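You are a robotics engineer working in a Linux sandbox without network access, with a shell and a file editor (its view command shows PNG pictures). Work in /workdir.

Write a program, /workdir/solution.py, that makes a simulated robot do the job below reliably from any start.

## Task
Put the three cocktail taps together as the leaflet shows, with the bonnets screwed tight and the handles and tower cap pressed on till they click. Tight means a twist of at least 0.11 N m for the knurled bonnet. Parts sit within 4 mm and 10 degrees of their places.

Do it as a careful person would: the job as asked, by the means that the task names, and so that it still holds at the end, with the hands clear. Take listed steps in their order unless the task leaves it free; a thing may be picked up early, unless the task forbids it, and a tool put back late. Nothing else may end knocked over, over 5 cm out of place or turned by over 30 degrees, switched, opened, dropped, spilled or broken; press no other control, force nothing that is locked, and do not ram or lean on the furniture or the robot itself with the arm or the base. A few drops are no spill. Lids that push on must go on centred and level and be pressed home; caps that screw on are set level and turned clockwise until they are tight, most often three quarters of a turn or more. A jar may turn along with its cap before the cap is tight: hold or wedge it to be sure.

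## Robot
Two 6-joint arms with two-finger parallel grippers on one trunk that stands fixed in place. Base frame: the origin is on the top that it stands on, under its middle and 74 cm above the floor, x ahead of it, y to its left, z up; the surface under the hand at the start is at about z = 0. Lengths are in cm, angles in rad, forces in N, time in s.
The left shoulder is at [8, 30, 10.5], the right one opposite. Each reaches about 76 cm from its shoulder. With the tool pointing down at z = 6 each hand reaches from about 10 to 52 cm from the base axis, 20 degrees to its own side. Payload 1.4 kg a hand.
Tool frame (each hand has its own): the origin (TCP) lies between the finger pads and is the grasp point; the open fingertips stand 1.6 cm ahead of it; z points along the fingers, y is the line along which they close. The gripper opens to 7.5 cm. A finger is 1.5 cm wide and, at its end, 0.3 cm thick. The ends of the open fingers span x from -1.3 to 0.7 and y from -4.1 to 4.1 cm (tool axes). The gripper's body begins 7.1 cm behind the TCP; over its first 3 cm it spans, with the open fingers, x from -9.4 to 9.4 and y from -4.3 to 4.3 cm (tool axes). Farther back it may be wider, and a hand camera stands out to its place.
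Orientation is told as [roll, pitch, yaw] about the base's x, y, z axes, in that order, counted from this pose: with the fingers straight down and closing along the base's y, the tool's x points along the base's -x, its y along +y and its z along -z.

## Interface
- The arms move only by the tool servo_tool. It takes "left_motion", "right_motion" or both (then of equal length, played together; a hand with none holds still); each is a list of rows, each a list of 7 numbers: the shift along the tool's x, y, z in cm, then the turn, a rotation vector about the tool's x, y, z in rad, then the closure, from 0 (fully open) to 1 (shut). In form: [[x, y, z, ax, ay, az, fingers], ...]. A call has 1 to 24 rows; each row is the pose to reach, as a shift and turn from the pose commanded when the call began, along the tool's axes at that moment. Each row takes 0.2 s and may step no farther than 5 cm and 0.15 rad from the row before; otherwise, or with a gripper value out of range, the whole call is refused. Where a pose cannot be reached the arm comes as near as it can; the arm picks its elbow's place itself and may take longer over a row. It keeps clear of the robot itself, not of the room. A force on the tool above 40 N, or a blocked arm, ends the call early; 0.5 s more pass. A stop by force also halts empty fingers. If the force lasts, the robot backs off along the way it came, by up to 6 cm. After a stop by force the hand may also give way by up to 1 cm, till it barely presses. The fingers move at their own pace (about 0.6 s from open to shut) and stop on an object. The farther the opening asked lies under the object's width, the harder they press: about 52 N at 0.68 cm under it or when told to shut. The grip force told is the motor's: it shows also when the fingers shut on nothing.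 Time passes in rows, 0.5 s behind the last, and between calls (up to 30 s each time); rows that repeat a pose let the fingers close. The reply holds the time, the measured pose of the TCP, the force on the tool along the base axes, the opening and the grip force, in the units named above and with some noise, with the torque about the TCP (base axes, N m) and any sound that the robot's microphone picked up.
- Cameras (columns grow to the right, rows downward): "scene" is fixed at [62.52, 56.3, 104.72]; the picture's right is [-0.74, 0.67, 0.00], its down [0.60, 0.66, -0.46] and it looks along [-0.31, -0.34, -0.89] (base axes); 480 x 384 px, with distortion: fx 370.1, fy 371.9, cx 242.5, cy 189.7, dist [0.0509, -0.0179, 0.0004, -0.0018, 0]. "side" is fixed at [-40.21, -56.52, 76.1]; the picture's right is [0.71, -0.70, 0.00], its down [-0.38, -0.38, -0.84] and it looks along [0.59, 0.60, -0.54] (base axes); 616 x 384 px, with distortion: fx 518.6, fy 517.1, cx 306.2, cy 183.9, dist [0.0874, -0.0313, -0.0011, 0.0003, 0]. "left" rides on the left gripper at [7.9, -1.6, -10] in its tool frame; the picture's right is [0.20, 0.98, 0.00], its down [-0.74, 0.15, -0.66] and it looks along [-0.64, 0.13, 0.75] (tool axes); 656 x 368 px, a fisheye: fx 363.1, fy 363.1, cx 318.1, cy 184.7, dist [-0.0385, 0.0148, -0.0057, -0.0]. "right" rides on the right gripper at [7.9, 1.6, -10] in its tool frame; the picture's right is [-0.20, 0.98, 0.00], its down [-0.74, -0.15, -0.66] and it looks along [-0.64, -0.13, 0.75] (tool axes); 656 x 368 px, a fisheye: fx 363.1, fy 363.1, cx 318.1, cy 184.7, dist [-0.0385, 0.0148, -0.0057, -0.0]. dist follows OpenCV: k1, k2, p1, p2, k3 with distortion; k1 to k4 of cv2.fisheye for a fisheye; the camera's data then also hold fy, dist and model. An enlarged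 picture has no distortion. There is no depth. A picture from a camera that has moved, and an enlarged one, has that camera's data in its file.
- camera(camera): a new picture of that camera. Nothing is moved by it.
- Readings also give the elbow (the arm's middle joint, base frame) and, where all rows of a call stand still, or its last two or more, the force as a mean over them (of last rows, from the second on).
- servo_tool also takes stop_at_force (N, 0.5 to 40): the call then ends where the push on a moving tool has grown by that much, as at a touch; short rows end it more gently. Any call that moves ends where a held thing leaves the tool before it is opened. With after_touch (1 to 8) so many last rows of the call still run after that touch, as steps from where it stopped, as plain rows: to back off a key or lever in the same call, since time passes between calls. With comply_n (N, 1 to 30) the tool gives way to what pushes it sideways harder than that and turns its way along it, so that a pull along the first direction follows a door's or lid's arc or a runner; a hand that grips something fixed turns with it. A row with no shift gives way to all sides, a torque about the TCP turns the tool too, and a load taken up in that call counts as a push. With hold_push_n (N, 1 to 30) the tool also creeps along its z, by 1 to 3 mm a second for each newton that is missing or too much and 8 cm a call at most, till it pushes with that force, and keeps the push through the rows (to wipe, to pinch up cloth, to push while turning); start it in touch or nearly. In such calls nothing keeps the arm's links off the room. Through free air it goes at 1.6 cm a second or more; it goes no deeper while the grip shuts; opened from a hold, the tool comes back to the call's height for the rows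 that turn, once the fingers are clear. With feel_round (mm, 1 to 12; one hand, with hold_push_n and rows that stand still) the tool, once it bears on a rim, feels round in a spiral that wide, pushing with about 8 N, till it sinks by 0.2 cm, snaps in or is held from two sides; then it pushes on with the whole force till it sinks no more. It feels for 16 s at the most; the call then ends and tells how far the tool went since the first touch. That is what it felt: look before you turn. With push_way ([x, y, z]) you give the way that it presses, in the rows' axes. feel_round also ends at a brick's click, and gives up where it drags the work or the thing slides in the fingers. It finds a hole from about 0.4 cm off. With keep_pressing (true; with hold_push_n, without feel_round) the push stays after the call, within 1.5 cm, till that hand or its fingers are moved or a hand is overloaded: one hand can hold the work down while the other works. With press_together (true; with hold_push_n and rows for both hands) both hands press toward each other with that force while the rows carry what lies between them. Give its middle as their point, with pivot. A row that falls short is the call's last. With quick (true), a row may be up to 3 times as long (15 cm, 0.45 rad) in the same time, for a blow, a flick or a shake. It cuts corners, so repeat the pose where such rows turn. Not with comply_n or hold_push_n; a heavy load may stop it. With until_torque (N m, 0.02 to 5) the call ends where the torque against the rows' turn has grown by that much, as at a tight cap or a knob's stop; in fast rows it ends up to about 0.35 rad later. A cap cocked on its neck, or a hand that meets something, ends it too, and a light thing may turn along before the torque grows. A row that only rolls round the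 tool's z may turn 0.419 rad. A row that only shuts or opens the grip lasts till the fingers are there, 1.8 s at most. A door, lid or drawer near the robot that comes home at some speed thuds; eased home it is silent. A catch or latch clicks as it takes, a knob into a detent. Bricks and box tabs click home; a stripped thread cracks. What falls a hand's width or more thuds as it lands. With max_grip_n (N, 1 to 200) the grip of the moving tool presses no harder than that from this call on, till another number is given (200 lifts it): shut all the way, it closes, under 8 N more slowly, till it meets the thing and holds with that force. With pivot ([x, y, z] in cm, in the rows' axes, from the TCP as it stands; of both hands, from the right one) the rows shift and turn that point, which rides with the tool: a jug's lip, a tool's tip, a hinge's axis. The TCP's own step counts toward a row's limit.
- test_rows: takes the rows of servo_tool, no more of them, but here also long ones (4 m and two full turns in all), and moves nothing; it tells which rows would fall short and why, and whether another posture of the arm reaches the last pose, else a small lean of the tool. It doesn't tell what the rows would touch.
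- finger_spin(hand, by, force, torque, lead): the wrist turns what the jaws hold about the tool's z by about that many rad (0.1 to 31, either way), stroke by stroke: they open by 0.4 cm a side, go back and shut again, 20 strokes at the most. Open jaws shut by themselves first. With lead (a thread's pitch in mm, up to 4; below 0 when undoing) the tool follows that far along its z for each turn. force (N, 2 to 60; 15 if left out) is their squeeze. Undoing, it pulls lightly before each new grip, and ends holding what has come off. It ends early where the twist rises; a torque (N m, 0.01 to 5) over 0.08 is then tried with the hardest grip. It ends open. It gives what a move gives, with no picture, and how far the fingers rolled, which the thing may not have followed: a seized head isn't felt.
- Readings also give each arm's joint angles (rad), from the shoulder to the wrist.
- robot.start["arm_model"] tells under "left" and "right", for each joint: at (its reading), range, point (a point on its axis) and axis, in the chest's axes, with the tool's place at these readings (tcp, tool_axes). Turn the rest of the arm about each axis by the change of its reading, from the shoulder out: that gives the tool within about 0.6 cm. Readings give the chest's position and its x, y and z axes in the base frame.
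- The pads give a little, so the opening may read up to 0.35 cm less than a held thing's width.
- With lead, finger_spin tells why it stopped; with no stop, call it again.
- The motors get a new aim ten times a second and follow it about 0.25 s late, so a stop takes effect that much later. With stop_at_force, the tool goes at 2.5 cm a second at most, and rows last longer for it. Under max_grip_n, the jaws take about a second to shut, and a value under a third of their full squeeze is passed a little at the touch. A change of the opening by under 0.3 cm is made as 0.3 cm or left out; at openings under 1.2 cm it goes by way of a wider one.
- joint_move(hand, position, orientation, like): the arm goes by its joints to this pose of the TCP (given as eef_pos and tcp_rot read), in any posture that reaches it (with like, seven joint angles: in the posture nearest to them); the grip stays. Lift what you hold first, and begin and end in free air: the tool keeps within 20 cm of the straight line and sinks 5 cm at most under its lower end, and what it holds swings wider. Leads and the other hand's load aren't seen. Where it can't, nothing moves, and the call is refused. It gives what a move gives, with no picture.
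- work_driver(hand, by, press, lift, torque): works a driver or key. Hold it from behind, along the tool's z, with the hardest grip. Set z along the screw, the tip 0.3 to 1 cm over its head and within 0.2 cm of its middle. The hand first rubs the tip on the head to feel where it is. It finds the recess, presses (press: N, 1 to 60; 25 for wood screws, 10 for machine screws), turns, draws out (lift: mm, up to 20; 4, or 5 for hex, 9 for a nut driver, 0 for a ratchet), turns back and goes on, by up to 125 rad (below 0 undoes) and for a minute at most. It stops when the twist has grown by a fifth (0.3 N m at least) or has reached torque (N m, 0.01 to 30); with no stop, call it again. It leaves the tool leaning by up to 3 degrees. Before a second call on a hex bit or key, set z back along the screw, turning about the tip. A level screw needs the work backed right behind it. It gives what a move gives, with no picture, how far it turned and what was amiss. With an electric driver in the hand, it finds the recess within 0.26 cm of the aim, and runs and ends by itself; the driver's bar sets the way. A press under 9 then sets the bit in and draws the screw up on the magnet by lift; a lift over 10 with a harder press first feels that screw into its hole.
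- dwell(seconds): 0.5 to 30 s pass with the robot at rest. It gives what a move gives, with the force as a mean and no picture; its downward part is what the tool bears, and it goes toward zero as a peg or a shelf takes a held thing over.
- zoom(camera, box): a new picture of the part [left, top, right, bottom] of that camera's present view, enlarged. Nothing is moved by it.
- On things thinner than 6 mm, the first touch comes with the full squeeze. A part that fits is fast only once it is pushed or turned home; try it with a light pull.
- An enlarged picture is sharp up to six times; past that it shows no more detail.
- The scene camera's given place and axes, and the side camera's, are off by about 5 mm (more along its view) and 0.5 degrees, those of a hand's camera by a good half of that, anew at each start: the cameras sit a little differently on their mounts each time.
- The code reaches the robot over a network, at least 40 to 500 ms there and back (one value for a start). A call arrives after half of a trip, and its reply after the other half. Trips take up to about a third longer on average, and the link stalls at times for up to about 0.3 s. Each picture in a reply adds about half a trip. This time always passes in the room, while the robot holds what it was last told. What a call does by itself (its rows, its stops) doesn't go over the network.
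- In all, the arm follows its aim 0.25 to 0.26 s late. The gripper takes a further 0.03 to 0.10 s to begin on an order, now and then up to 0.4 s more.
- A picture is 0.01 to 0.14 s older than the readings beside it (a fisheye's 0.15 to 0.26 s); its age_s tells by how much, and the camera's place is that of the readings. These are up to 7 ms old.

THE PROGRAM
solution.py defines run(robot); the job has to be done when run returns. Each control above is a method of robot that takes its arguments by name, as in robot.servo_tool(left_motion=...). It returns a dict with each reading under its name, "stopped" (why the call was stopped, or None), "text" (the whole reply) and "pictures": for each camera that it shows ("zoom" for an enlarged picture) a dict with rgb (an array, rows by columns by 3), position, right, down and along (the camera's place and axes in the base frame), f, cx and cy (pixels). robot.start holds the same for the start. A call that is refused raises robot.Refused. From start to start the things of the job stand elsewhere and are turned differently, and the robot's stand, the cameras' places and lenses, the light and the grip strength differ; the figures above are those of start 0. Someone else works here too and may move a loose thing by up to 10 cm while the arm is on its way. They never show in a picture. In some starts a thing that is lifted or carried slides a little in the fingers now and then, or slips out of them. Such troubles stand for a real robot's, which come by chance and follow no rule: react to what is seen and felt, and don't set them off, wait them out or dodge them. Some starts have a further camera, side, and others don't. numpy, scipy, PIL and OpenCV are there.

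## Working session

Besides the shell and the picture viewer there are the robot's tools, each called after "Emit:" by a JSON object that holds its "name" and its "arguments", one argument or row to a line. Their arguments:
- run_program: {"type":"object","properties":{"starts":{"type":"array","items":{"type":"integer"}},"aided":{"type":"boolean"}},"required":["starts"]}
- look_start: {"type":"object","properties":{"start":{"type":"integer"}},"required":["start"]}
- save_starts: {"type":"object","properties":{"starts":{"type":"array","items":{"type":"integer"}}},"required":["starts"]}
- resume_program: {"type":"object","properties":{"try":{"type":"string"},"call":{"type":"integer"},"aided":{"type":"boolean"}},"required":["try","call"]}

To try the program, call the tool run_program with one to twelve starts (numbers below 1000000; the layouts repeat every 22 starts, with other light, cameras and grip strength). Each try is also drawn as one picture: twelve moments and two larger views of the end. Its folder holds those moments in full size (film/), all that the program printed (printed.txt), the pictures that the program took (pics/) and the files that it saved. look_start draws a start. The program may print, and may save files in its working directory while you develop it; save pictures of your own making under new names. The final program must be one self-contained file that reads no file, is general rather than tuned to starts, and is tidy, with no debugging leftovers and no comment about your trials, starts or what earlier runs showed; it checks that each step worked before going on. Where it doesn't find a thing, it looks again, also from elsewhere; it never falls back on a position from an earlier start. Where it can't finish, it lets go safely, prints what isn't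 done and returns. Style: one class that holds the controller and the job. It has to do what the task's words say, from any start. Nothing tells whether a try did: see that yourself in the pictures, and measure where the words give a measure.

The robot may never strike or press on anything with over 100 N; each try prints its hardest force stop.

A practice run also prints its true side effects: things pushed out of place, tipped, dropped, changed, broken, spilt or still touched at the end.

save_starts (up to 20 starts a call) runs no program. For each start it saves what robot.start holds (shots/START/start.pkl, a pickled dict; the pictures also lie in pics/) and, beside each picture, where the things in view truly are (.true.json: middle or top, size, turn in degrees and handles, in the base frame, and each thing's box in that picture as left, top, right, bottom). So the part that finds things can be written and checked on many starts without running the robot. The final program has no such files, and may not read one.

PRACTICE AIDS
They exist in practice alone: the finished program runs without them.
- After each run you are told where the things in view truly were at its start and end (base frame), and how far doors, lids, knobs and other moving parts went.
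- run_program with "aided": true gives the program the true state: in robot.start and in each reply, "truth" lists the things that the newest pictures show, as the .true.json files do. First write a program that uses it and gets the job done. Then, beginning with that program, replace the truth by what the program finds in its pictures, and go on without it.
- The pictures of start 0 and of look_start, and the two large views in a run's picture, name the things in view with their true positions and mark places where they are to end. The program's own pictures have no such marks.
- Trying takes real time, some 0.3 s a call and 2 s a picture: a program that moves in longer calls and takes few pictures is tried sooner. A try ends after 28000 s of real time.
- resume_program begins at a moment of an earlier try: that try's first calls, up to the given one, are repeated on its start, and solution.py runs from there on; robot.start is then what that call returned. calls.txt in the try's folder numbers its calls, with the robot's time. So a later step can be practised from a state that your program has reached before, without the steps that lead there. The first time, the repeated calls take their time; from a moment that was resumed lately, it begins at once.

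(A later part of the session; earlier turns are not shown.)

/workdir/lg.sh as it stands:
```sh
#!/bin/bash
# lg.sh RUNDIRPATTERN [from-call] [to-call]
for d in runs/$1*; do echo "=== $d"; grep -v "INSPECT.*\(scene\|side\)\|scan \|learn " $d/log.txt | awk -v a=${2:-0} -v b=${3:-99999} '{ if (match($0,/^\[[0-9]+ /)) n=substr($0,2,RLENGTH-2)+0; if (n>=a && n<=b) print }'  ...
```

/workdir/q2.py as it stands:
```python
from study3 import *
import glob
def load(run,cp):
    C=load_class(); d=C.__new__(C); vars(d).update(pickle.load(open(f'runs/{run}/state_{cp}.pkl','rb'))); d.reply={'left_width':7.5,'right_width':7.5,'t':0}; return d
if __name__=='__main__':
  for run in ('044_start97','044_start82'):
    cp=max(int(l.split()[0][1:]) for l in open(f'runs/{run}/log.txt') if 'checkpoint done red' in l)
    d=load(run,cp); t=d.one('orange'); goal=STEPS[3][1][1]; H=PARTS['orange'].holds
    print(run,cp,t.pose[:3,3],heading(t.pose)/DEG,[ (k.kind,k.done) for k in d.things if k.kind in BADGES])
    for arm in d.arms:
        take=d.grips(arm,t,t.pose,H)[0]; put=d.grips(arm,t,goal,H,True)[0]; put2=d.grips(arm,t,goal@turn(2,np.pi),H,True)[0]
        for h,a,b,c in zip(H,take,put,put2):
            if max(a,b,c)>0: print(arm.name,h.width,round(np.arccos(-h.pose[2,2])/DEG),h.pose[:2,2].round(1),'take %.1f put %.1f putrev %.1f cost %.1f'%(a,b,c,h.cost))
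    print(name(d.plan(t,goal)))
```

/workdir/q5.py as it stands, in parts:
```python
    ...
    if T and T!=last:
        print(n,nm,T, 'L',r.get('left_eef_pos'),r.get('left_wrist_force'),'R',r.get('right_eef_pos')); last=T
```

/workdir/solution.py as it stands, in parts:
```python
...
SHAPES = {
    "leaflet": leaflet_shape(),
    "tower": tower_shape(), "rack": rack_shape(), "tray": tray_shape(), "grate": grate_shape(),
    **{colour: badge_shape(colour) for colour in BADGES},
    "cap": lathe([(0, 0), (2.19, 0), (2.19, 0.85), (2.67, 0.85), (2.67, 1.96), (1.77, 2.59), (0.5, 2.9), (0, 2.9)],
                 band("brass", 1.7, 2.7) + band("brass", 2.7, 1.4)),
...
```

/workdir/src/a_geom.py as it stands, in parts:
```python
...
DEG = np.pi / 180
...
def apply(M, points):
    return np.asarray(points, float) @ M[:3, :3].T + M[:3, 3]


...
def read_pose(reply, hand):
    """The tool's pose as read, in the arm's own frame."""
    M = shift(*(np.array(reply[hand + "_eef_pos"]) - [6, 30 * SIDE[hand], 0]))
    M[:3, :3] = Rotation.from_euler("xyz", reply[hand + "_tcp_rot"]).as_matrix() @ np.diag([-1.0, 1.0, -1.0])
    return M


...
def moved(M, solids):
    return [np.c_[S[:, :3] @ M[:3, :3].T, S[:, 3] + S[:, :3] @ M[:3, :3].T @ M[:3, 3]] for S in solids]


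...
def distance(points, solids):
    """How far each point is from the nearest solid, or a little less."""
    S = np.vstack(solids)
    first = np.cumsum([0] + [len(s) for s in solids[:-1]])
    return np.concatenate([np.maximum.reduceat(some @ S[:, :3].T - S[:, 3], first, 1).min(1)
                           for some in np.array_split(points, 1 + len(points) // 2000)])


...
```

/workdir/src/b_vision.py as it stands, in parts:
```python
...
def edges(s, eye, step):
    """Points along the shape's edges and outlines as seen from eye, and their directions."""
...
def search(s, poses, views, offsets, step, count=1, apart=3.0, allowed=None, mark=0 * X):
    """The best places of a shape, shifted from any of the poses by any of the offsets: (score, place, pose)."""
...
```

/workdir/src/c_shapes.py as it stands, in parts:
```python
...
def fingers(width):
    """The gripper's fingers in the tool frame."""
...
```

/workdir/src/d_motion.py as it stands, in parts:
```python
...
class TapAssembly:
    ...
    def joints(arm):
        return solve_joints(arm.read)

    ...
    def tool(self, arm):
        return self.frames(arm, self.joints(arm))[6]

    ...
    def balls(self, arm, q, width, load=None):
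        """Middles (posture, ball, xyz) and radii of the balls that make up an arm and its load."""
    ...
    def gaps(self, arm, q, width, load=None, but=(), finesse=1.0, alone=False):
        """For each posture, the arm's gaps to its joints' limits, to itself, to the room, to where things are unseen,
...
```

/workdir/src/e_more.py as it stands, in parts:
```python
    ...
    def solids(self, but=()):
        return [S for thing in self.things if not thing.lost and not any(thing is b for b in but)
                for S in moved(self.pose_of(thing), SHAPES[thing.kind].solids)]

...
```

```bash
cd /workdir && cat > q6.py <<'E'
from q2 import *
d=load('046_start119',578)
L=pickle.load(open('runs/046_start119/log.pkl','rb'))
arm=d.arms[0]
d2=load('046_start119',601)
arm.drift=np.eye(4)
for n,nm,kw,r in L['log']:
    if n in (591,592,593,596,598,599,600,601,613,614,615,616,617,618,660,661) and 'left_eef_pos' in r:
        arm.read=read_pose(r,'left'); w=r['left_width']
        T=d.tool(arm)
        pts=apply(T,edges(fingers(w),Z,0.15)[0])
        mid,rad=d.balls(arm,d.joints(arm)[None],w)
        out=[]
        for t in d.things:
            if t.kind in('lever','rack','handle') and not t.done:
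                S=moved(t.pose,SHAPES[t.kind].solids)
                g=distance(pts,S).min(); b=distance(mid[0],S)-rad
                if min(g,b.min())<1.5: out.append((t.kind,round(float(g),2),round(float(b[:36].min()),2),round(float(b[36:].min()),2),int(b[36:].argmin())))
        print(n,T[:3,3].round(2),'tilt',round(np.arccos(-T[2,2])/DEG,1),w,out,'table',round(float((mid[0][:,2]-rad)[36:].min()),2))
for t in d.things: print(t.kind,t.pose[:3,3].round(2),t.done)
E
OMP_NUM_THREADS=1 python3 q6.py
```

```text
591 [  8.34 -17.62   3.35] tilt 29.5 1.79 [('rack', 0.29, 0.38, 5.78, 12), ('handle', 1.6, 0.58, 2.94, 12), ('lever', 0.26, -0.08, 3.38, 13), ('handle', 1.75, 1.04, 3.29, 12)] table 7.02
592 [  8.41 -17.56   3.49] tilt 29.7 1.79 [('rack', 0.42, 0.52, 5.9, 12), ('handle', 1.45, 0.45, 3.04, 12), ('lever', 0.23, -0.08, 3.5, 12), ('handle', 1.76, 1.16, 3.4, 12)] table 7.11
593 [  8.43 -17.51   3.3 ] tilt 29.4 1.79 [('rack', 0.24, 0.34, 5.74, 14), ('handle', 1.65, 0.53, 2.88, 12), ('lever', 0.28, -0.09, 3.34, 13), ('handle', 1.8, 1.0, 3.25, 12)] table 7.0
596 [  5.78 -19.07   6.67] tilt 54.8 4.1 [('handle', 1.53, 1.39, 3.55, 23), ('lever', 1.19, 1.26, 3.84, 23)] table 4.44
598 [  8.54 -17.94   5.03] tilt 55.9 4.1 [('rack', 0.97, 1.1, 3.65, 23), ('handle', 1.16, 0.87, 2.86, 12), ('lever', 1.14, 1.13, 3.11, 14), ('handle', 1.67, 0.87, 2.51, 12)] table 2.52
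599 [  8.99 -17.76   4.1 ] tilt 57.1 4.1 [('rack', 0.06, 0.19, 3.23, 23), ('handle', 1.13, 0.38, 1.74, 12), ('lever', 0.94, 0.74, 2.07, 14), ('handle', 1.65, 0.58, 1.41, 12)] table 1.3
600 [  9.29 -17.55   3.81] tilt 58.8 4.1 [('rack', -0.19, -0.06, 2.92, 23), ('handle', 1.11, 0.61, 1.24, 12), ('lever', 0.97, 0.69, 1.61, 13), ('handle', 1.69, 0.61, 0.94, 12), ('handle', 2.85, 1.4, 2.18, 12)] table 0.62
601 [  9.68 -17.57   4.29] tilt 59.9 0.0 [('rack', 0.67, 0.6, 2.58, 23), ('handle', 1.28, 0.59, 1.49, 12), ('lever', 0.48, 0.32, 1.95, 14), ('handle', 2.08, 0.95, 1.19, 12)] table 0.85
613 [  7.48 -17.69   4.84] tilt 55.4 4.1 [('rack', 1.29, 1.16, 2.76, 23), ('handle', 1.3, 1.04, 2.79, 12), ('lever', 0.93, 0.79, 2.98, 13), ('handle', 1.83, 1.04, 2.37, 12)] table 2.46
614 [  7.69 -17.58   3.87] tilt 55.6 4.1 [('rack', 0.96, 0.73, 2.68, 23), ('handle', 1.35, 0.46, 1.8, 12), ('lever', 0.97, 0.41, 2.14, 13), ('handle', 1.81, 0.7, 1.39, 12), ('lever', 4.21, 3.89, 1.27, 23)] table 1.43
615 [  7.8  -17.58   3.4 ] tilt 56.5 4.1 [('rack', 0.64, 0.62, 2.58, 23), ('handle', 1.33, 0.95, 1.28, 12), ('lever', 1.08, 0.69, 2.12, 13), ('handle', 1.83, 0.95, 0.87, 12), ('handle', 2.97, 1.22, 1.98, 12), ('lever', 4.02, 4.16, 1.29, 23)] table 0.77
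616 [  7.47 -17.74   2.97] tilt 54.8 4.1 [('rack', 0.19, 0.31, 2.84, 23), ('handle', 1.39, 0.88, 1.1, 12), ('lever', 0.99, 0.45, 2.34, 13), ('handle', 1.84, 1.34, 0.67, 12), ('lever', 3.84, 3.88, 1.31, 23)] table 0.72
617 [  7.57 -17.68   2.95] tilt 55.2 4.1 [('rack', 0.18, 0.31, 2.76, 23), ('handle', 1.41, 0.84, 1.02, 12), ('lever', 1.01, 0.41, 2.26, 13), ('handle', 1.83, 1.35, 0.6, 12), ('lever', 3.83, 3.85, 1.22, 23)] table 0.62
618 [  7.56 -17.63   2.97] tilt 55.2 1.68 [('rack', 0.2, 0.33, 2.78, 23), ('handle', 1.53, 1.22, 1.04, 12), ('lever', 0.89, -0.02, 2.24, 13), ('handle', 2.04, 1.34, 0.63, 12), ('lever', 4.05, 3.87, 1.25, 23)] table 0.63
660 [  8.32 -18.15   3.62] tilt 56.6 5.11 [('rack', 0.16, 0.04, 3.76, 23), ('handle', 1.15, 0.7, 1.63, 12), ('lever', 1.04, 0.66, 1.89, 13), ('handle', 1.59, 0.7, 1.24, 12), ('handle', 2.69, 1.16, 2.31, 12)] table 0.97
661 [  8.24 -18.06   3.64] tilt 56.1 2.77 [('rack', 0.79, 0.59, 3.87, 23), ('handle', 1.3, 0.69, 1.68, 12), ('lever', 0.68, 0.17, 1.85, 13), ('handle', 1.77, 0.71, 1.3, 12)] table 1.1
tower [0. 0. 0.] False
leaflet [14.29 36.47  0.  ] False
rack [  9.56 -26.58   0.  ] False
grate [-12.01   0.01   1.02] True
tray [-12.01   0.     0.6 ] True
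cap [ 0.  0. 19.] True
bush [ -7.62 -24.25   0.  ] False
bonnet [-25.08 -27.69   0.  ] False
bush [-29.08  -4.9    0.  ] False
bush [-16.06 -31.28   0.  ] False
bonnet [-26.82 -38.98   0.  ] False
bonnet [ -7.37 -29.     0.  ] False
green [-4.79 -7.8  18.6 ] True
handle [ 16.48 -21.28   1.4 ] False
lever [  6.48 -18.41   0.5 ] False
red [-4.79  7.8  18.6 ] True
handle [ 14.55 -28.01   1.4 ] False
lever [-10.03   7.8   17.8 ] True
orange [-4.79  0.   18.6 ] True
handle [ 12.63 -34.74   1.4 ] False
lever [  2.63 -31.87   0.5 ] False
```

```bash
cd /workdir && W=175 ./lg.sh 046_start119 309 490 | grep -v "s\] true\|CROSS" | head -190
```

```text
=== runs/046_start119
[309 810s] pressed true [50.5, -9.3, 20.5] [19.0, 21.9] -174.0 0
[309 810s] checkpoint done cap 1054
[309 810s] STEP red [-4.79 7.8 18.6 ]
[309 810s] fetch red left tilt 55.0 w 5.0 [0. 0. 0.]
[314 826s] INSPECT red left sure match 0.83 paint 0.65 share 0.76 own 0.62 n 169 at [9.31 -26.54 1.53] -15.43 tilt 0.38
[320 836s] approach off mm [-0.5 0.3 0.1] deg [-0.1 0.6 -0. ] F [-2.3, 1.2, -0.2] T [-0.01, -0.03, 0.01] w 6.28 0.1
[322 840s] lifted off mm [0. 0. 0.] deg [0. 0. -0.] F [1.1, -1.3, -2.2] T [-0.02, -0.02, -0.05] w 4.84 33.8
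[322 840s] carry red 46 50 top 22.83 tilt 0.86 cpu 1.9
[324 845s] measure_grip match 0.83 231 moved mm [2.9 0.7 3.3] deg [1.5 -3.6 1.7]
[325 845s] measure_grip match 0.83 242 moved mm [0. 0. -0.] deg [-0. -0. 0.2]
[327 849s] sight_place match 0.72 320 moved mm [1.1 -0.4 1.5] deg [0.3 -0.3 -0.1]
[330 854s] approach off mm [0.1 -0.1 -0.9] deg [0.2 -0.1 0.1] F [5.6, -1.4, 2.1] T [0.04, 0.05, -0.01] w 4.84 33.0
[331 857s] low off mm [1. 0.5 4.5] deg [0.5 -0.7 0.1] F [3.1, -1.0, 4.5] T [0.03, 0.03, 0.1] w 4.84 33.1
[332 857s] measure_grip match 0.84 186 moved mm [-0.9 -0.2 -0.1] deg [-0.3 2. -1.1]
[332 857s] release off mm [0.3 0.6 1.7] deg [0.1 1.3 -1. ] F [3.1, -1.0, 4.5] T [0.03, 0.03, 0.1] w 4.84 33.1
[334 861s] fetch red left tilt 85.0 w 5.0 [0. 0. 0.]
[336 864s] sight_place match 0.71 139 moved mm [-2.2 0. 0.5] deg [-0.1 -1. 0.3]
[337 864s] sight_on_tower match 0.85 141 moved mm [1.2 0.1 -1. ] deg [0.6 3.9 -0.4]
[337 864s] SEEN red True [-4.89 -7.76 18.51] [0.6 3.9 -0.4] tilt 3.92 true [42.7, -4.6, 21.9] [18.6, 25.1] 179.0 3
[340 871s] approach off mm [-0.3 0.6 -0.4] deg [0.5 0.2 0. ] F [-2.6, 1.4, -1.1] T [-0.03, 0.02, -0.02] w 6.36 0.1
[342 876s] lifted off mm [0. 0. 0.] deg [0. 0. 0.] F [0.1, 0.9, -1.5] T [-0.02, -0.03, -0.04] w 4.88 32.7
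[342 876s] carry red 46 48 top 24.11 tilt 4.63 cpu 0.8
[344 879s] measure_grip match 0.71 366 moved mm [1.2 -0.5 2.5] deg [-6.8 1.4 -0.1]
[345 879s] measure_grip match 0.71 374 moved mm [0.3 0.1 0.2] deg [0.4 -0.3 0.1]
[347 884s] sight_place match 0.71 86 moved mm [-2.9 -0.3 1. ] deg [0.4 -0.1 0.4]
[349 888s] approach off mm [-0.2 -0.2 -0.5] deg [-0.2 -0. -0.2] F [6.1, -2.1, -0.2] T [0.0, 0.08, 0.02] w 4.84 32.5
[350 890s] low off mm [1. -0.9 15. ] deg [3.5 -1.3 -1. ] F [4.5, -1.5, 5.9] T [0.0, 0.1, -0.07] w 4.84 32.5
[352 898s] > {'stop_at_force': 10} ['stopped in row 6 (left hand): FORCE']
[352 898s] low off mm [1. 0.4 15.7] deg [2.9 -1. -0.3] F [-4.5, 1.5, -1.4] T [-0.03, -0.06, -0.01] w 4.84 32.6
[353 898s] measure_grip match 0.8 164 moved mm [-0.2 -0. -0.2] deg [-0.2 -0. -0.3]
[355 900s] measure_grip match 0.79 236 moved mm [-0. -0.3 -0. ] deg [-1.4 0.1 -0.1]
[357 903s] sight_place match 0.73 89 moved mm [0.6 -0.5 -0.1] deg [-0. -0. 0.2]
[362 910s] approach off mm [0.7 -0.5 -0.8] deg [-0.2 0. -0.1] F [2.2, -1.1, 0.3] T [0.02, 0.05, 0.06] w 4.84 32.2
[363 912s] low off mm [1.1 0.4 13.6] deg [3.4 -1.3 -1.1] F [4.2, -0.8, 5.5] T [-0.02, 0.02, -0.07] w 4.84 32.6
[365 920s] low off mm [0.8 0.9 10.8] deg [2.5 -0.8 -0.3] F [-4.3, 0.6, 8.8] T [-0.05, -0.1, 0.01] w 4.84 33.0
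[366 920s] measure_grip match 0.83 160 moved mm [0.9 -0.3 1.2] deg [0.1 0.4 2.1]
[368 923s] measure_grip match 0.83 165 moved mm [0. -0.6 -0.3] deg [-3. -0.6 -0.5]
[370 926s] sight_place match 0.73 101 moved mm [4.6 0.7 -0.5] deg [0. 0.1 -1. ]
[373 931s] approach off mm [0.3 -0.4 0.7] deg [0.3 -0. -0.2] F [-4.9, 1.3, -1.8] T [0.0, -0.03, -0.01] w 4.84 32.1
[374 934s] low off mm [1.7 -0.6 14. ] deg [3.8 -1.3 -1.5] F [2.2, -0.9, 7.1] T [0.06, 0.05, -0.04] w 4.84 32.6
[376 941s] low off mm [1.4 0.5 10.9] deg [2.5 -1. -0.6] F [-4.9, 2.1, 10.5] T [-0.05, -0.12, 0.01] w 4.84 32.4
[377 941s] measure_grip match 0.8 176 moved mm [-1.1 0.2 -1.1] deg [-0.3 0.6 -0.9]
[379 944s] measure_grip match 0.78 182 moved mm [0.2 0.1 0.3] deg [-0.1 0.3 -0.8]
[381 947s] sight_place match 0.75 92 moved mm [1.8 -1.7 0.1] deg [0.3 0.2 0.1]
[386 954s] approach off mm [0.3 0.4 -2.1] deg [0.1 -0. -0. ] F [4.8, -2.1, 1.4] T [-0.02, 0.03, 0.04] w 4.84 32.3
[387 957s] low off mm [0.3 0.9 15.1] deg [3.1 -1. -0.3] F [2.4, -1.7, 5.6] T [-0.03, 0.1, -0.04] w 4.84 32.4
[389 965s] low off mm [0.5 1.2 12.3] deg [2.7 -1. -0.4] F [-3.3, 1.5, 9.7] T [-0.02, 0.07, -0.01] w 4.84 32.0
[390 965s] measure_grip match 0.61 131 moved mm [0.9 -0.7 0.2] deg [0.2 -4.6 -5. ]
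[392 968s] measure_grip match 0.67 179 moved mm [-1.9 -2.1 -2.2] deg [-14.8 5.7 3. ]
[393 968s] measure_grip match 0.68 178 moved mm [-0.2 0.1 -0.1] deg [0.6 0.2 -0.1]
[395 973s] sight_place match 0.74 81 moved mm [-3.9 1.1 -0. ] deg [0.3 -0.1 0.2]
[400 980s] approach off mm [-0.1 -0.8 -1. ] deg [-0.4 -0.1 0.1] F [2.3, -0.4, -0.2] T [0.03, 0.01, -0.02] w 4.84 32.6
[401 983s] low off mm [0.9 0.6 13. ] deg [2.5 -0.8 -0.5] F [0.3, 0.5, 4.9] T [0.03, 0.09, 0.0] w 4.84 32.4
[403 991s] low off mm [0.5 0.4 10.2] deg [3.2 -0.8 -0.1] F [2.4, -1.8, 7.3] T [-0.02, -0.06, 0.0] w 4.84 32.4
[404 991s] measure_grip match 0.72 204 moved mm [0.4 -0.8 1.1] deg [0.2 0.3 2.6]
[405 993s] SETBACK the red does not go in true [58.3, -4.5, 23.1] [19.3, 26.9] -178.0 16
[405 993s] checkpoint setback 1271
[405 993s] carry red 4 4 top 22.2 tilt 3.82 cpu 0.0
[407 994s] measure_grip match 0.71 378 moved mm [0.6 3. 2.5] deg [18.6 -0.3 -0.3]
[408 994s] measure_grip match 0.7 379 moved mm [-0.1 -0. -0.1] deg [-0.1 0. 0. ]
[410 1000s] sight_place match 0.75 81 moved mm [1.9 0.7 0.7] deg [-0.3 -0.3 -0.5]
[415 1007s] approach off mm [0.6 -0.2 1.6] deg [0.4 -0. -0.1] F [-3.0, 1.3, -1.8] T [-0.04, -0.02, 0.02] w 4.84 32.8
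[416 1010s] low off mm [0.2 -2.2 11.3] deg [2.6 -1.1 -1.2] F [1.5, 1.4, 5.8] T [0.06, 0.0, 0.04] w 4.84 32.1
[418 1016s] low off mm [-0. -0.3 0.2] deg [-0.8 0.1 0.2] F [-0.5, 0.5, 3.1] T [0.06, 0.06, -0.01] w 4.84 32.6
[419 1016s] measure_grip match 0.69 110 moved mm [-2.9 0.2 -1.9] deg [-0.2 3.8 -2.7]
[420 1016s] measure_grip match 0.78 109 moved mm [-3.3 0.1 -3.7] deg [-0.2 0.5 -2.6]
[422 1021s] measure_grip match 0.66 220 moved mm [2.2 -1. 2.2] deg [-10.1 -2. 1.3]
[423 1021s] measure_grip match 0.69 198 moved mm [0.3 0.8 0.2] deg [5.4 -0.9 -0.2]
[425 1025s] sight_place match 0.68 74 moved mm [-1.4 -0.4 -0.4] deg [0.1 0.2 -0.4]
[428 1030s] approach off mm [0.2 -0.2 -0.5] deg [-0.1 0. -0.2] F [-3.5, 1.0, -1.0] T [0.0, 0.01, 0.08] w 4.84 31.6
[429 1032s] low off mm [0.6 0. 11.7] deg [2.7 -0.9 -0.3] F [1.6, -0.1, 4.1] T [0.02, 0.07, -0.03] w 4.84 32.2
[431 1040s] low off mm [0.1 1.7 9.7] deg [2.1 -0.9 0.2] F [-0.8, -0.5, 9.1] T [-0.04, 0.04, 0.04] w 4.84 31.9
[432 1040s] measure_grip match 0.69 70 moved mm [0.1 -0.1 -0.2] deg [0. 0.3 -0.8]
[434 1043s] measure_grip match 0.74 180 moved mm [-4. -0. -2.8] deg [-3. 3. 1.8]
[435 1043s] measure_grip match 0.75 186 moved mm [-3.1 0.2 -2.7] deg [-1.9 1.7 0.4]
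[437 1048s] sight_place match 0.7 58 moved mm [0.7 -2. -1.2] deg [-0.3 -0.7 0.4]
[442 1055s] approach off mm [-0.3 -0.8 -1. ] deg [-0.2 0.2 -0. ] F [2.9, 6.9, 3.1] T [1.07, 0.35, 0.24] w 4.84 32.2
[443 1057s] > {'stop_at_force': 10} ['stopped in row 5 (left hand): FORCE']
[443 1057s] low off mm [-2.5 -0.2 17.6] deg [0.2 -0.2 0. ] F [1.2, 2.5, 0.8] T [0.3, 0.06, 0.06] w 4.84 32.3
[445 1064s] > {'stop_at_force': 10} ['stopped in row 5 (left hand): FORCE']
[445 1064s] low off mm [-4. 0.9 11.8] deg [0.6 -0.1 -0.1] F [-1.3, 2.1, -0.3] T [0.17, -0.06, -0.01] w 4.84 33.0
[446 1064s] measure_grip match 0.0 0 moved mm [2.9 -2.5 -13.4] deg [-0. 0. 0.]
[448 1067s] measure_grip match 0.67 163 moved mm [-0.5 -0.5 -2. ] deg [-3.9 -0.2 -3.4]
[450 1070s] sight_place match 0.72 48 moved mm [2.1 -0.6 2.1] deg [-0. 0.2 0.2]
[455 1077s] approach off mm [-1.1 -0.2 -1.5] deg [-0.9 0.1 -0. ] F [-9.8, 22.9, 5.7] T [2.76, 0.84, 0.86] w 4.84 32.4
[456 1079s] > {'stop_at_force': 10} ['stopped in row 8 (left hand): FORCE']
[456 1079s] low off mm [-6.5 0.6 19.3] deg [-0.9 -0.5 -0.2] F [-1.0, 6.1, 2.7] T [0.84, 0.1, 0.13] w 4.84 32.3
[458 1087s] > {'stop_at_force': 10} ['stopped in row 5 (left hand): FORCE']
[458 1087s] low off mm [-7.2 1.3 18.7] deg [-0.4 -0.3 0.1] F [-1.1, 4.5, 2.5] T [0.57, 0.07, 0.1] w 4.84 32.4
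[459 1087s] measure_grip match 0.5 138 moved mm [-0. -0.7 -0.2] deg [0.5 -4.8 -1.1]
[461 1089s] measure_grip match 0.66 125 moved mm [3.8 -3.2 4.2] deg [0.6 -2.4 -5. ]
[462 1089s] measure_grip match 0.73 121 moved mm [2.7 -0.4 4.6] deg [-0.5 2. 2.4]
[464 1094s] sight_place match 0.72 81 moved mm [0.7 0.9 0.3] deg [0.3 0.2 -0.2]
[467 1098s] approach off mm [-0.3 -0.2 0.1] deg [0.1 0. 0. ] F [-1.4, 0.8, -0.7] T [-0.01, 0.02, -0.01] w 4.84 32.4
[468 1101s] low off mm [0.6 1. 10.9] deg [2.3 -0.9 0. ] F [-0.7, 0.3, 3.6] T [0.03, 0.06, 0.01] w 4.84 32.4
[470 1108s] low off mm [0.1 1.4 9.4] deg [2.1 -0.6 0.1] F [0.5, -0.7, 6.7] T [-0.03, 0.04, 0.01] w 4.84 32.3
[471 1108s] measure_grip match 0.58 161 moved mm [2.8 0.1 4.2] deg [0.1 -3.5 1.5]
[472 1108s] measure_grip match 0.63 151 moved mm [2.2 0. 0.5] deg [0.6 -4.7 -0. ]
[473 1112s] SETBACK the red does not go in true [58.4, -4.8, 23.3] [19.7, 27.0] -171.0 11
[473 1112s] checkpoint setback 1433
[473 1112s] carry red 41 141 top 23.36 tilt 7.43 cpu 5.6
[475 1124s] > {} ['stopped in row 3 (left hand): the force on the tool passed its limit at 40 N (the readings are from after the stop); the commanded pose is now the measured 
[475 1124s] SETBACK the left arm stopped on its way: stopped in row 3 (left hand): the force on the tool passed its limit at 40 N (the readings are from after the stop); the c
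[475 1124s] checkpoint setback 1452
[475 1124s] carry red 37 122 top 25.07 tilt 1.69 cpu 4.8
[477 1134s] measure_grip match 0.7 387 moved mm [-3.4 2.8 1. ] deg [13.6 8.4 6.8]
[478 1134s] measure_grip match 0.71 380 moved mm [-0. -0. -0.] deg [0. 0. 0.]
[480 1139s] sight_place match 0.76 68 moved mm [-2.4 1.9 -1.2] deg [-0.1 0.1 0.1]
[482 1142s] approach off mm [0.1 0.3 0.1] deg [-0.3 -0.1 0. ] F [2.7, -1.0, 0.5] T [0.03, 0.01, 0.01] w 4.84 32.0
[483 1144s] low off mm [-0.6 -1.7 1.7] deg [0.1 -0.2 -0.3] F [2.5, 0.0, 1.2] T [0.02, 0.1, -0.01] w 4.84 32.1
[484 1144s] measure_grip match 0.69 104 moved mm [-0.3 -0.1 0.3] deg [0. 2.8 -2.1]
[484 1144s] release off mm [-0.9 -1.4 -0.5] deg [0.1 2.6 -2.5] F [2.5, 0.0, 1.2] T [0.02, 0.1, -0.01] w 4.84 32.1
[487 1148s] sight_place match 0.7 124 moved mm [0. -0.5 1.2] deg [0.1 0. 0.2]
[488 1148s] sight_on_tower match 0.84 139 moved mm [-1.5 -0.3 -1.7] deg [0.1 0.8 -0.3]
[488 1148s] SEEN red True [-4.98 7.78 18.43] [0.1 0.8 -0.3] tilt 0.83 true [58.3, -4.5, 21.9] [18.6, 25.1] 179.0 0
[488 1148s] checkpoint done red 1493
[488 1148s] STEP orange [-4.79 0. 18.6 ]
[488 1148s] fetch orange left tilt 50.0 w 5.0 [0. 0. 0.]
```

```bash
cd /workdir && grep -n "^def track" -A48 src/b_vision.py; grep -n "^def judged" -A24 src/b_vision.py;  grep -n "^def fit" -A42 src/b_vision.py; cat > q7.py <<'E'
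import re,glob,numpy as np
for f in sorted(glob.glob('runs/04[0-9]_*/log.txt')+glob.glob('runs/03[5-9]_*/log.txt')):
    L=open(f).read().splitlines(); last=''
    for i,l in enumerate(L):
        if re.search(r'\] (fetch|prod|lifted|release|stroke)',l): last=l
        m=re.search(r'approach off mm \[([^\]]*)\]',l)
        if m:
            v=np.array(m.group(1).split(),float); grip=float(l.split()[-1]); w=float(l.split()[-2])
            if np.linalg.norm(v)>4 and (grip<3 or w<0.1): print(f.split('/')[1],l[:75],'|',last[12:60],'|',L[i+1][12:70])
E
python3 q7.py
```

```text
316:def track(s, poses, view, reach, spread, pivot, level=False, roll=0):
317-    """Fits a shape that lies within reach of one of the poses, the likeliest first, shifted level or across the view.
318-    A row of bars also fits some bars off, and a disc however it is turned: that is tried by up to roll degrees."""
319-    ray = (poses[0] @ pivot)[:3, 3] - view.pose[:3, 3]
320-    scale = view.f / norm(ray)
321-    step = max(reach / 14, 3 / scale)
322-    offsets = square(reach, step)
323-    if not level:
324-        across = np.cross(ray, view.pose[:3, 0])
325-        offsets = offsets[:, :2] @ [v / norm(v) for v in (across, np.cross(ray, across))]
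326-    starts = search(s, poses, [view], offsets, step, 3, 2.5 * step) + [(0, pose, pose) for pose in poses[:4]]
327-    widths = np.geomspace(0.9 * step * scale, 0.9, 6)
328-    seen = max((fit(s, M, [view], spread, widths, pivot, pose) for _, M, pose in starts), key=evidence)
329-    twins = [shift(y=k * s.pitch) for k in range(-3, 4) if s.pitch]
330-    if s.disc is not None and roll:
331-        twins, pivot = [s.disc @ turn(2, a * DEG) @ inv(s.disc) for a in range(-roll, roll + 1, 4)], s.disc
332-    seen = max((fit(s, seen.pose @ twin, [view], [0.15] * 3 + [0.02, 0.03, 0.05],
333-                    np.geomspace(0.06 * scale + 1, 0.9, 4), pivot) for twin in twins), key=evidence, default=seen)
334-    return judged(s, seen, view)
301:def judged(s, seen, view):
302-    """A fit with how well its colours agree, how much of the shape shows, and the share of its edges
303-    that are its own: that are found, and do not run on past its ends like those of something longer."""
304-    whole = len(outline(s, seen.pose, altered(view, screens=[]), 5, clip=False)[0])
305-    _, Q, uv, normal = outline(s, seen.pose, view, 5)
306-    own = 0.0
307-    if len(uv) > 11:
308-        tangent, past = normal[:, ::-1] * [1, -1], 0.3 * view.f / norm(Q.mean(0))
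309-        along = tangent @ uv.T - (tangent * uv).sum(1, keepdims=True)
310-        onward = [on_edge(view, uv + tangent * far[:, None], normal, 1.5)
311-                  for far in (along.max(1) + past, along.min(1) - past)]
312-        own = (on_edge(view, uv, normal, 0.9) * (1 - np.maximum(*onward))).mean()
313-    return altered(seen, paint=painted(s, seen.pose, view)[0], share=seen.count / max(whole, 1), own=own, view=view)
314-
315-
316-def track(s, poses, view, reach, spread, pivot, level=False, roll=0):
317-    """Fits a shape that lies within reach of one of the poses, the likeliest first, shifted level or across the view.
318-    A row of bars also fits some bars off, and a disc however it is turned: that is tried by up to roll degrees."""
319-    ray = (poses[0] @ pivot)[:3, 3] - view.pose[:3, 3]
320-    scale = view.f / norm(ray)
321-    step = max(reach / 14, 3 / scale)
322-    offsets = square(reach, step)
323-    if not level:
324-        across = np.cross(ray, view.pose[:3, 0])
325-        offsets = offsets[:, :2] @ [v / norm(v) for v in (across, np.cross(ray, across))]
163:def fit(s, M, views, spread, widths=(6, 3, 1.5, 0.8), pivot=np.eye(4), expected=None):
164-    """Moves a shape from pose M till its edges lie on those of the pictures. spread tells how far it may
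165-    shift and turn about the pivot, from M or from where it is expected. Gives the pose, the share of
166-    the edges that was found, and how firmly the pictures fix the pose (an information matrix)."""
167-    prior = np.diag(np.square(2.0 / np.array(spread)))
168-    origin = inv((M if expected is None else expected) @ pivot)
169-    for width in widths:
170-        rows = []
171-        for view in views:
172-            P, Q, uv, normal = outline(s, M, view, 5)
173-            if len(P):
174-                g = view.f / Q[:, 2:] * np.c_[normal, -(normal * Q[:, :2]).sum(1) / Q[:, 2]]
175-                g = g @ (inv(view.pose) @ M @ pivot)[:3, :3]
176-                rows.append((np.c_[g, np.cross(apply(inv(pivot), P), g)],
177-                             *edge_peaks(view, uv, normal, int(3 * width + 2))))
178-        if sum(len(r[0]) for r in rows) < 12:
179-            return Record(pose=M, match=0.0, info=np.zeros((6, 6)), count=0)
180-        J, offset, weight = (np.vstack(v) for v in zip(*rows))
181-        so_far, x = untwist(origin @ M @ pivot), np.zeros(6)
182-        for _ in range(8):
183-            near = weight * np.exp(-0.5 * ((offset - (J @ x)[:, None]) / width) ** 2)
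184-            total = near.sum(1)
185-            found = total / (total + 0.15)
186-            info = J.T @ (J * found[:, None])
187-            x = np.linalg.solve(info + prior * width,
188-                                J.T @ ((near * offset).sum(1) / (total + 0.15)) - width * prior @ so_far)
189-        M = M @ pivot @ twist(x) @ inv(pivot)
190-    return Record(pose=M, match=found.mean(), info=info / 4, count=len(found))
191-
192-
193-def edge_maps(view, radius):
194-    """For eight directions, how much more than usual an edge runs that way within radius of each pixel."""
195-    if "edges" not in view.maps:
196-        gx, gy = (cv2.Sobel(view.tone, -1, *d) / 8 for d in ((1, 0), (0, 1)))
197-        xx, xy, yy = (cv2.GaussianBlur(v.sum(2), (0, 0), 1) for v in (gx * gx, gx * gy, gy * gy))
198-        across = [xx * np.cos(a) ** 2 + xy * np.sin(2 * a) + yy * np.sin(a) ** 2 for a in np.arange(8) * np.pi / 8]
199-        view.maps["edges"] = [np.maximum(v - 4 * (xx + yy - v), 0) / (xx + yy + 0.12) for v in across]
200-    if radius not in view.maps:
201-        disc = cv2.getStructuringElement(cv2.MORPH_ELLIPSE, (2 * radius + 1,) * 2)
202-        maps = np.array([cv2.GaussianBlur(cv2.dilate(m, disc), (0, 0), 0.5 * radius + 0.3)
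203-                         for m in view.maps["edges"]])
204-        usual = cv2.blur(maps.mean(0), (8 * radius + 9,) * 2)
205-        view.maps[radius] = np.pad(maps - usual, ((0, 0), (1, 1), (1, 1))).astype(np.float16)
036_start47 [161 424s] approach off mm [2.8 2.3 4.1] deg [ 0.8 -1.3 -0.2] F [-0.9, -0.4 | lease off mm [ 0.9  1.1 -0.7] deg [ 0.3 -0.1  0. | udged [-0.24 -0.   -0.02] -0.85
037_start79 [179 333s] approach off mm [9.2 3.  7.6] deg [ 1.  -2.4 -0.3] F [-5.9, -0.8 | etch grate left tilt 30.0 w 1.05 [-0. -1. -0.] | ETBACK the fingers closed on 0.0 cm, not on 1.1 cm true [3
037_start79 [736 1498s] approach off mm [-0.1 -0.2  5.8] deg [ 0.   0.3 -0.1] F [-2.2,  | fetch bonnet right tilt 30.0 w 2.9 [0. 0. 0.] | lifted off mm [0. 0. 0.] deg [0. 0. 0.] F [-0.7, -0.3, -2.
040_start88 [1599 5114s] approach off mm [-0.6 -0.2  7.9] deg [ 0.   0.3 -0. ] F [-0.1, |  fetch bonnet left tilt 80.0 w 2.9 [0. 0. 0.] |  SETBACK the fingers closed on 0.0 cm, not on 2.9 cm true 
040_start88 [1636 5253s] approach off mm [ 1.4 -3.4  7.3] deg [-2.7  0.1  0.6] F [2.0,  |  fetch bonnet left tilt 35.0 w 2.9 [0. 0. 0.] |  SETBACK the fingers closed on 0.0 cm, not on 2.9 cm true 
043_start60 [220 469s] approach off mm [-0.5 -2.9 -4.7] deg [-0.9  0.2 -0. ] F [5.7, -0 |  | hoved [-25.99  23.48  -0.1 ] -0.97 27 true [75.2, 17.1, 1.
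044_start97 [143 331s] approach off mm [0.8 3.4 6.5] deg [ 1.1 -0.1  0. ] F [-7.6, 3.2, | elease off mm [ 0.1  0.2 -1.1] deg [ 0.1 -0.2  0 | hoved [-11.31  27.97   0.  ] -26.95 108 true [79.8, 4.2, 1
044_start97 [1310 5279s] approach off mm [-0.8 -2.  -5.7] deg [-0.8  0.3 -0.1] F [8.0,  | elease off mm [ 0.1  0.2 -1.1] deg [ 0.1 -0.2  0 |  shoved [-18.4   20.78   1.27] 179.31 85 true [80.0, 5.8, 
046_start119 [154 329s] approach off mm [0.7 1.6 4.6] deg [ 0.6 -0.2  0.1] F [-5.8, 1.3, | elease off mm [2.2 2.6 1.6] deg [ 1.2 -0.4 -0. ] | hoved [-10.97  27.94   0.  ] -27.08 150 true [80.2, 4.7, 1
046_start119 [600 1384s] approach off mm [7.  3.  8.2] deg [ 1.  -2.6  0.3] F [0.3, -0.4 | fetch bush left tilt 55.0 w 1.9 [0. 0. 0.] |    > {'max_grip_n': 25} ['stopped in row 3 (left hand): th
046_start143 [75 149s] approach off mm [0.  0.6 4.3] deg [-0.   0.1 -0.1] F [-0.2, -1.3, | tch tray left tilt 10.0 w 0.35 [-1. -0. -0.] | fted off mm [0. 0. 0.] deg [0. 0. 0.] F [-0.5, -0.5, -3.3]
```

```bash
cd /workdir && cat > q6.py <<'E'
from q2 import *
d=load('046_start119',473)
L=pickle.load(open('runs/046_start119/log.pkl','rb'))
arm=d.arms[0]
for n,nm,kw,r in L['log']:
    if n in (349,418,428,442,455,467,473,474,475,476) and 'left_eef_pos' in r:
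        arm.read=read_pose(r,'left'); w=r['left_width']
        T=d.tool(arm); q=d.joints(arm)[None]
        mid,rad=d.balls(arm,q,w)
        b=distance(mid[0],d.solids([arm.held]))-rad
        print(n,len(kw['left_motion']),T[:3,3].round(2),'z',T[:3,2].round(2),'x',T[:3,0].round(2),d.gaps(arm,q,w,arm.held)[:,0].round(2),b.argmin(),b.min().round(2),mid[0,b.argmin()].round(1),r['left_wrist_force'],r['left_ft_torque'])
    if n==475: print(r['text']); print(np.round(kw['left_motion'][:5],2))
print(arm.drift.round(3), arm.held.grip.round(2))
E
OMP_NUM_THREADS=1 python3 q6.py; grep -n "def aimed" -A8 src/a_geom.py; sed -n 1,60p src/e_look.py
```

```text
349 3 [-5.87  8.08 23.02] z [ 1.    0.03 -0.07] x [-0.08  0.11 -0.99] [29.05 25.3   4.12 94.5  -0.03 94.5 ] 18 1.78 [-4.4  5.6 22.3] [6.1, -2.1, -0.2] [0.0, 0.08, 0.02]
418 3 [-5.32  8.12 21.15] z [ 1.    0.01 -0.04] x [-0.05  0.11 -0.99] [31.24 25.38  4.51 94.5  -0.67 94.5 ] 23 0.4 [-6.   5.4 20.8] [-0.5, 0.5, 3.1] [0.06, 0.06, -0.01]
428 3 [-4.93  8.06 23.33] z [ 1.    0.08 -0.02] x [-0.04  0.21 -0.98] [43.98 25.22  4.52 94.5   0.31 94.5 ] 59 1.08 [-16.    7.4  15.1] [-3.5, 1.0, -1.0] [0.0, 0.01, 0.08]
442 3 [-4.61  7.73 23.7 ] z [1.   0.06 0.08] x [ 0.06  0.28 -0.96] [43.41 24.66  4.28 94.5  -0.15 94.5 ] 59 -0.15 [-14.9   7.9  14.4] [2.9, 6.9, 3.1] [1.07, 0.35, 0.24]
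455 3 [-3.98  7.77 24.05] z [0.99 0.12 0.08] x [ 0.03  0.34 -0.94] [47.31 24.63  4.82 94.5  -0.66 94.5 ] 59 -0.66 [-14.3   7.8  14.8] [-9.8, 22.9, 5.7] [2.76, 0.84, 0.86]
467 3 [-5.17  8.04 23.54] z [ 0.98  0.18 -0.01] x [-0.08  0.35 -0.93] [46.38 24.96  5.63 94.5   0.53 94.5 ] 59 1.16 [-16.3   7.6  15.3] [-1.4, 0.8, -0.7] [-0.01, 0.02, -0.01]
473 6 [-5.13  8.15 22.69] z [ 0.98  0.18 -0.04] x [-0.09  0.3  -0.95] [46.77 25.03  5.46 94.5  -0.18 94.5 ] 18 1.0 [-3.4  6.1 21.6] [-2.6, 0.9, 1.6] [-0.04, -0.06, 0.06]
474 24 [20.62 -8.66 10.15] z [ 0.97  0.2  -0.16] x [-0.22  0.29 -0.93] [49.99 24.43  1.94 94.5   3.1  12.1 ] 67 -0.2 [ -0.5 -17.4  18.2] [-3.6, 5.4, 0.1] [-0.06, -0.08, -0.01]
475 4 [23.15 -8.32  8.02] z [ 0.97  0.17 -0.16] x [-0.2   0.31 -0.93] [35.48 24.51 -0.28 94.5   3.85 12.  ] 66 -2.08 [ -2.6 -19.6  19.7] [4.5, -5.4, 0.6] [0.13, 0.04, -0.02]
t: 1124.3
left_eef_pos: [41.22, -32.63, 10.49]
left_tcp_rot: [1.333, -1.239, -2.786]
left_wrist_force: [4.5, -5.4, 0.6]
left_ft_torque: [0.13, 0.04, -0.02]
left_width: 4.84
left_gripper_force: 31.6
left_joint angles: [0.974, 1.047, 0.0, 1.052, -0.443, 1.108, -0.361]
left_elbow: [20.0, 9.4, 23.68]
right_eef_pos: [24.1, -36.66, 24.34]
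right_tcp_rot: [0.003, -0.597, -0.351]
right_wrist_force: [-0.3, 0.5, 0.5]
right_ft_torque: [0.01, 0.01, 0.03]
right_width: 0.0
right_gripper_force: 39.5
right_joint angles: [-0.358, -0.548, 0.0, 1.787, 1.307, 1.564, -0.005]
right_elbow: [-5.01, -25.9, 33.01]
left joints allow a turn about the tool's z of: [1.571, -2.269]
chest position: [-0.0, -0.01, 10.49]
chest axes: [[1.0, 0.0, 0.0], [0.0, 1.0, 0.0], [0.0, 0.0, 1.0]]
stops so far: 1, the hardest at 40 N
stopped in row 3 (left hand): the force on the tool passed its limit at 40 N (the readings are from after the stop); the commanded pose is now the measured one
[[ 1.72 -0.67  2.3   0.03 -0.01  0.    1.  ]
 [ 3.64 -1.65  4.31  0.06 -0.01  0.01  1.  ]
 [ 3.64 -1.65  4.31  0.06 -0.01  0.01  1.  ]
 [ 3.64 -1.65  4.31  0.06 -0.01  0.01  1.  ]]
476 23 [-5.4   8.11 25.28] z [ 0.97  0.15 -0.16] x [-0.21  0.33 -0.92] [29.95 24.73  5.22 94.5   2.16 94.5 ] 59 1.08 [-17.6   7.7  18.8] [-1.5, 0.2, 0.3] [-0.03, 0.01, 0.04]
[[ 1.    -0.005  0.023 -0.56 ]
 [ 0.005  1.     0.01   0.031]
 [-0.023 -0.01   1.    -0.283]
 [ 0.     0.     0.     1.   ]] [[-0.2   0.34 -0.92  2.54]
 [-0.08  0.93  0.36 -1.45]
 [ 0.98  0.15 -0.16  0.99]
 [ 0.    0.    0.    1.  ]]
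77:def aimed(a, b):
78-    """A pose at point a whose z points at b."""
79-    d = np.subtract(b, a)
80-    return shift(*a) @ turn(2, np.arctan2(d[1], d[0])) @ turn(1, np.arccos(d[2] / norm(d)))
81-
82-
83-def line(A, B, step=0.5, angle=0.04):
84-    """Poses on the straight way from A to B, both included."""
85-    v = untwist(inv(A) @ B)

    # ------------------------------------------------------------ looking

    def zoom(self, camera, middle, reach):
        size = np.array(camera.lens["rgb"].shape[1::-1])
        middle = np.clip(np.array([camera.lens["cx"], camera.lens["cy"]]) + middle, 30, size - 30)
        box = np.r_[np.maximum(middle - reach, 0), np.minimum(middle + reach, size)]
        view = make_view(self.call("zoom", camera=camera.name, box=[float(v) for v in box])["pictures"]["zoom"])
        view.camera = camera
        return view

    def snap(self, arm, point, half):
        """An enlarged picture by the arm's camera that takes in half a width about a point in the world."""
        x, y, z = apply(inv(self.tool(arm) @ arm.eye), point)
        f, r = arm.lens["f"], np.hypot(x, y)
        angle = np.arctan2(r, z)
        angle *= 1 + sum(k * angle ** (2 * i + 2) for i, k in enumerate(arm.lens["dist"]))
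        view = self.zoom(arm, f * angle * np.array([x, y]) / r, max(45, f * np.arctan2(half, np.hypot(r, z))))
        view.pose, view.joints = self.tool(arm) @ arm.eye, self.joints(arm)
        return view

    def look(self, camera, point, half, but=()):
        """The same by any camera, with all that may hide something in the picture."""
        if camera.name in SIDE:
            view = self.snap(camera, point, half)
        else:
            x, y, z = apply(inv(camera.pose), point)
            scale = camera.lens["f"] / z
            view = self.zoom(camera, np.array([x, y]) * scale, max(35, half * scale))
            view.pose = camera.pose
        view.screens = self.solids(but)
        for arm in self.arms:
            F = self.frames(arm, self.joints(arm))
            ends = [F[i][:3, 3] for i in range(5)] + [apply(F[6], (-4.35, 0, -7))]
            view.screens += [rod(a, b, 3.8, 6) for a, b in zip(ends, ends[1:3 if arm is camera else None])]
            bracket = [rod((0, 0, -12), (10.5, -1.8 * SIDE[arm.name], -11), 2.5, 6)] * (arm is not camera)
            view.screens += moved(F[6], fingers(self.reply[arm.name + "_width"]).solids + bracket)
        return view

    def pose_of(self, thing):
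        return next((self.tool(arm) @ thing.grip for arm in self.arms if arm.held is thing), thing.pose)

    def viewpoints(self, arm, point, near, far, gap=2.5, count=4000, alone=False):
        """Free postures in which the arm's camera has a point before it, and where the camera then is."""
        tilt, yaw, roll, u, v, depth = self.random.uniform((-25, 0, -25, -0.25, -0.35, near),
                                                           (65, 360, 25, 0.25, 0.05, far), (count, 6)).T
        rays = np.c_[u, v, np.ones(count)]
        poses = pointing(tilt, yaw) @ turn(0, roll * DEG)
        in_tool = apply(arm.eye, rays * (depth / norm(rays, axis=1))[:, None])
        poses[:, :3, 3] = point - (poses[:, :3, :3] @ in_tool[..., None])[..., 0]
        q = self.joints_for(arm, poses)
        ok = (self.gaps(arm, q, 7.5, arm.held, alone=alone).min(0) > gap) & ~near_any(q, arm.barred)
        return q[ok], poses[ok] @ arm.eye

    def parking(self, arm):
        return np.array([0.35 * SIDE[arm.name], -0.55, 1.55, 1.55, 0.0, 0.0])

    def use(self, arm):
        """Takes the other arm out of the way."""
        for other in self.arms:
```

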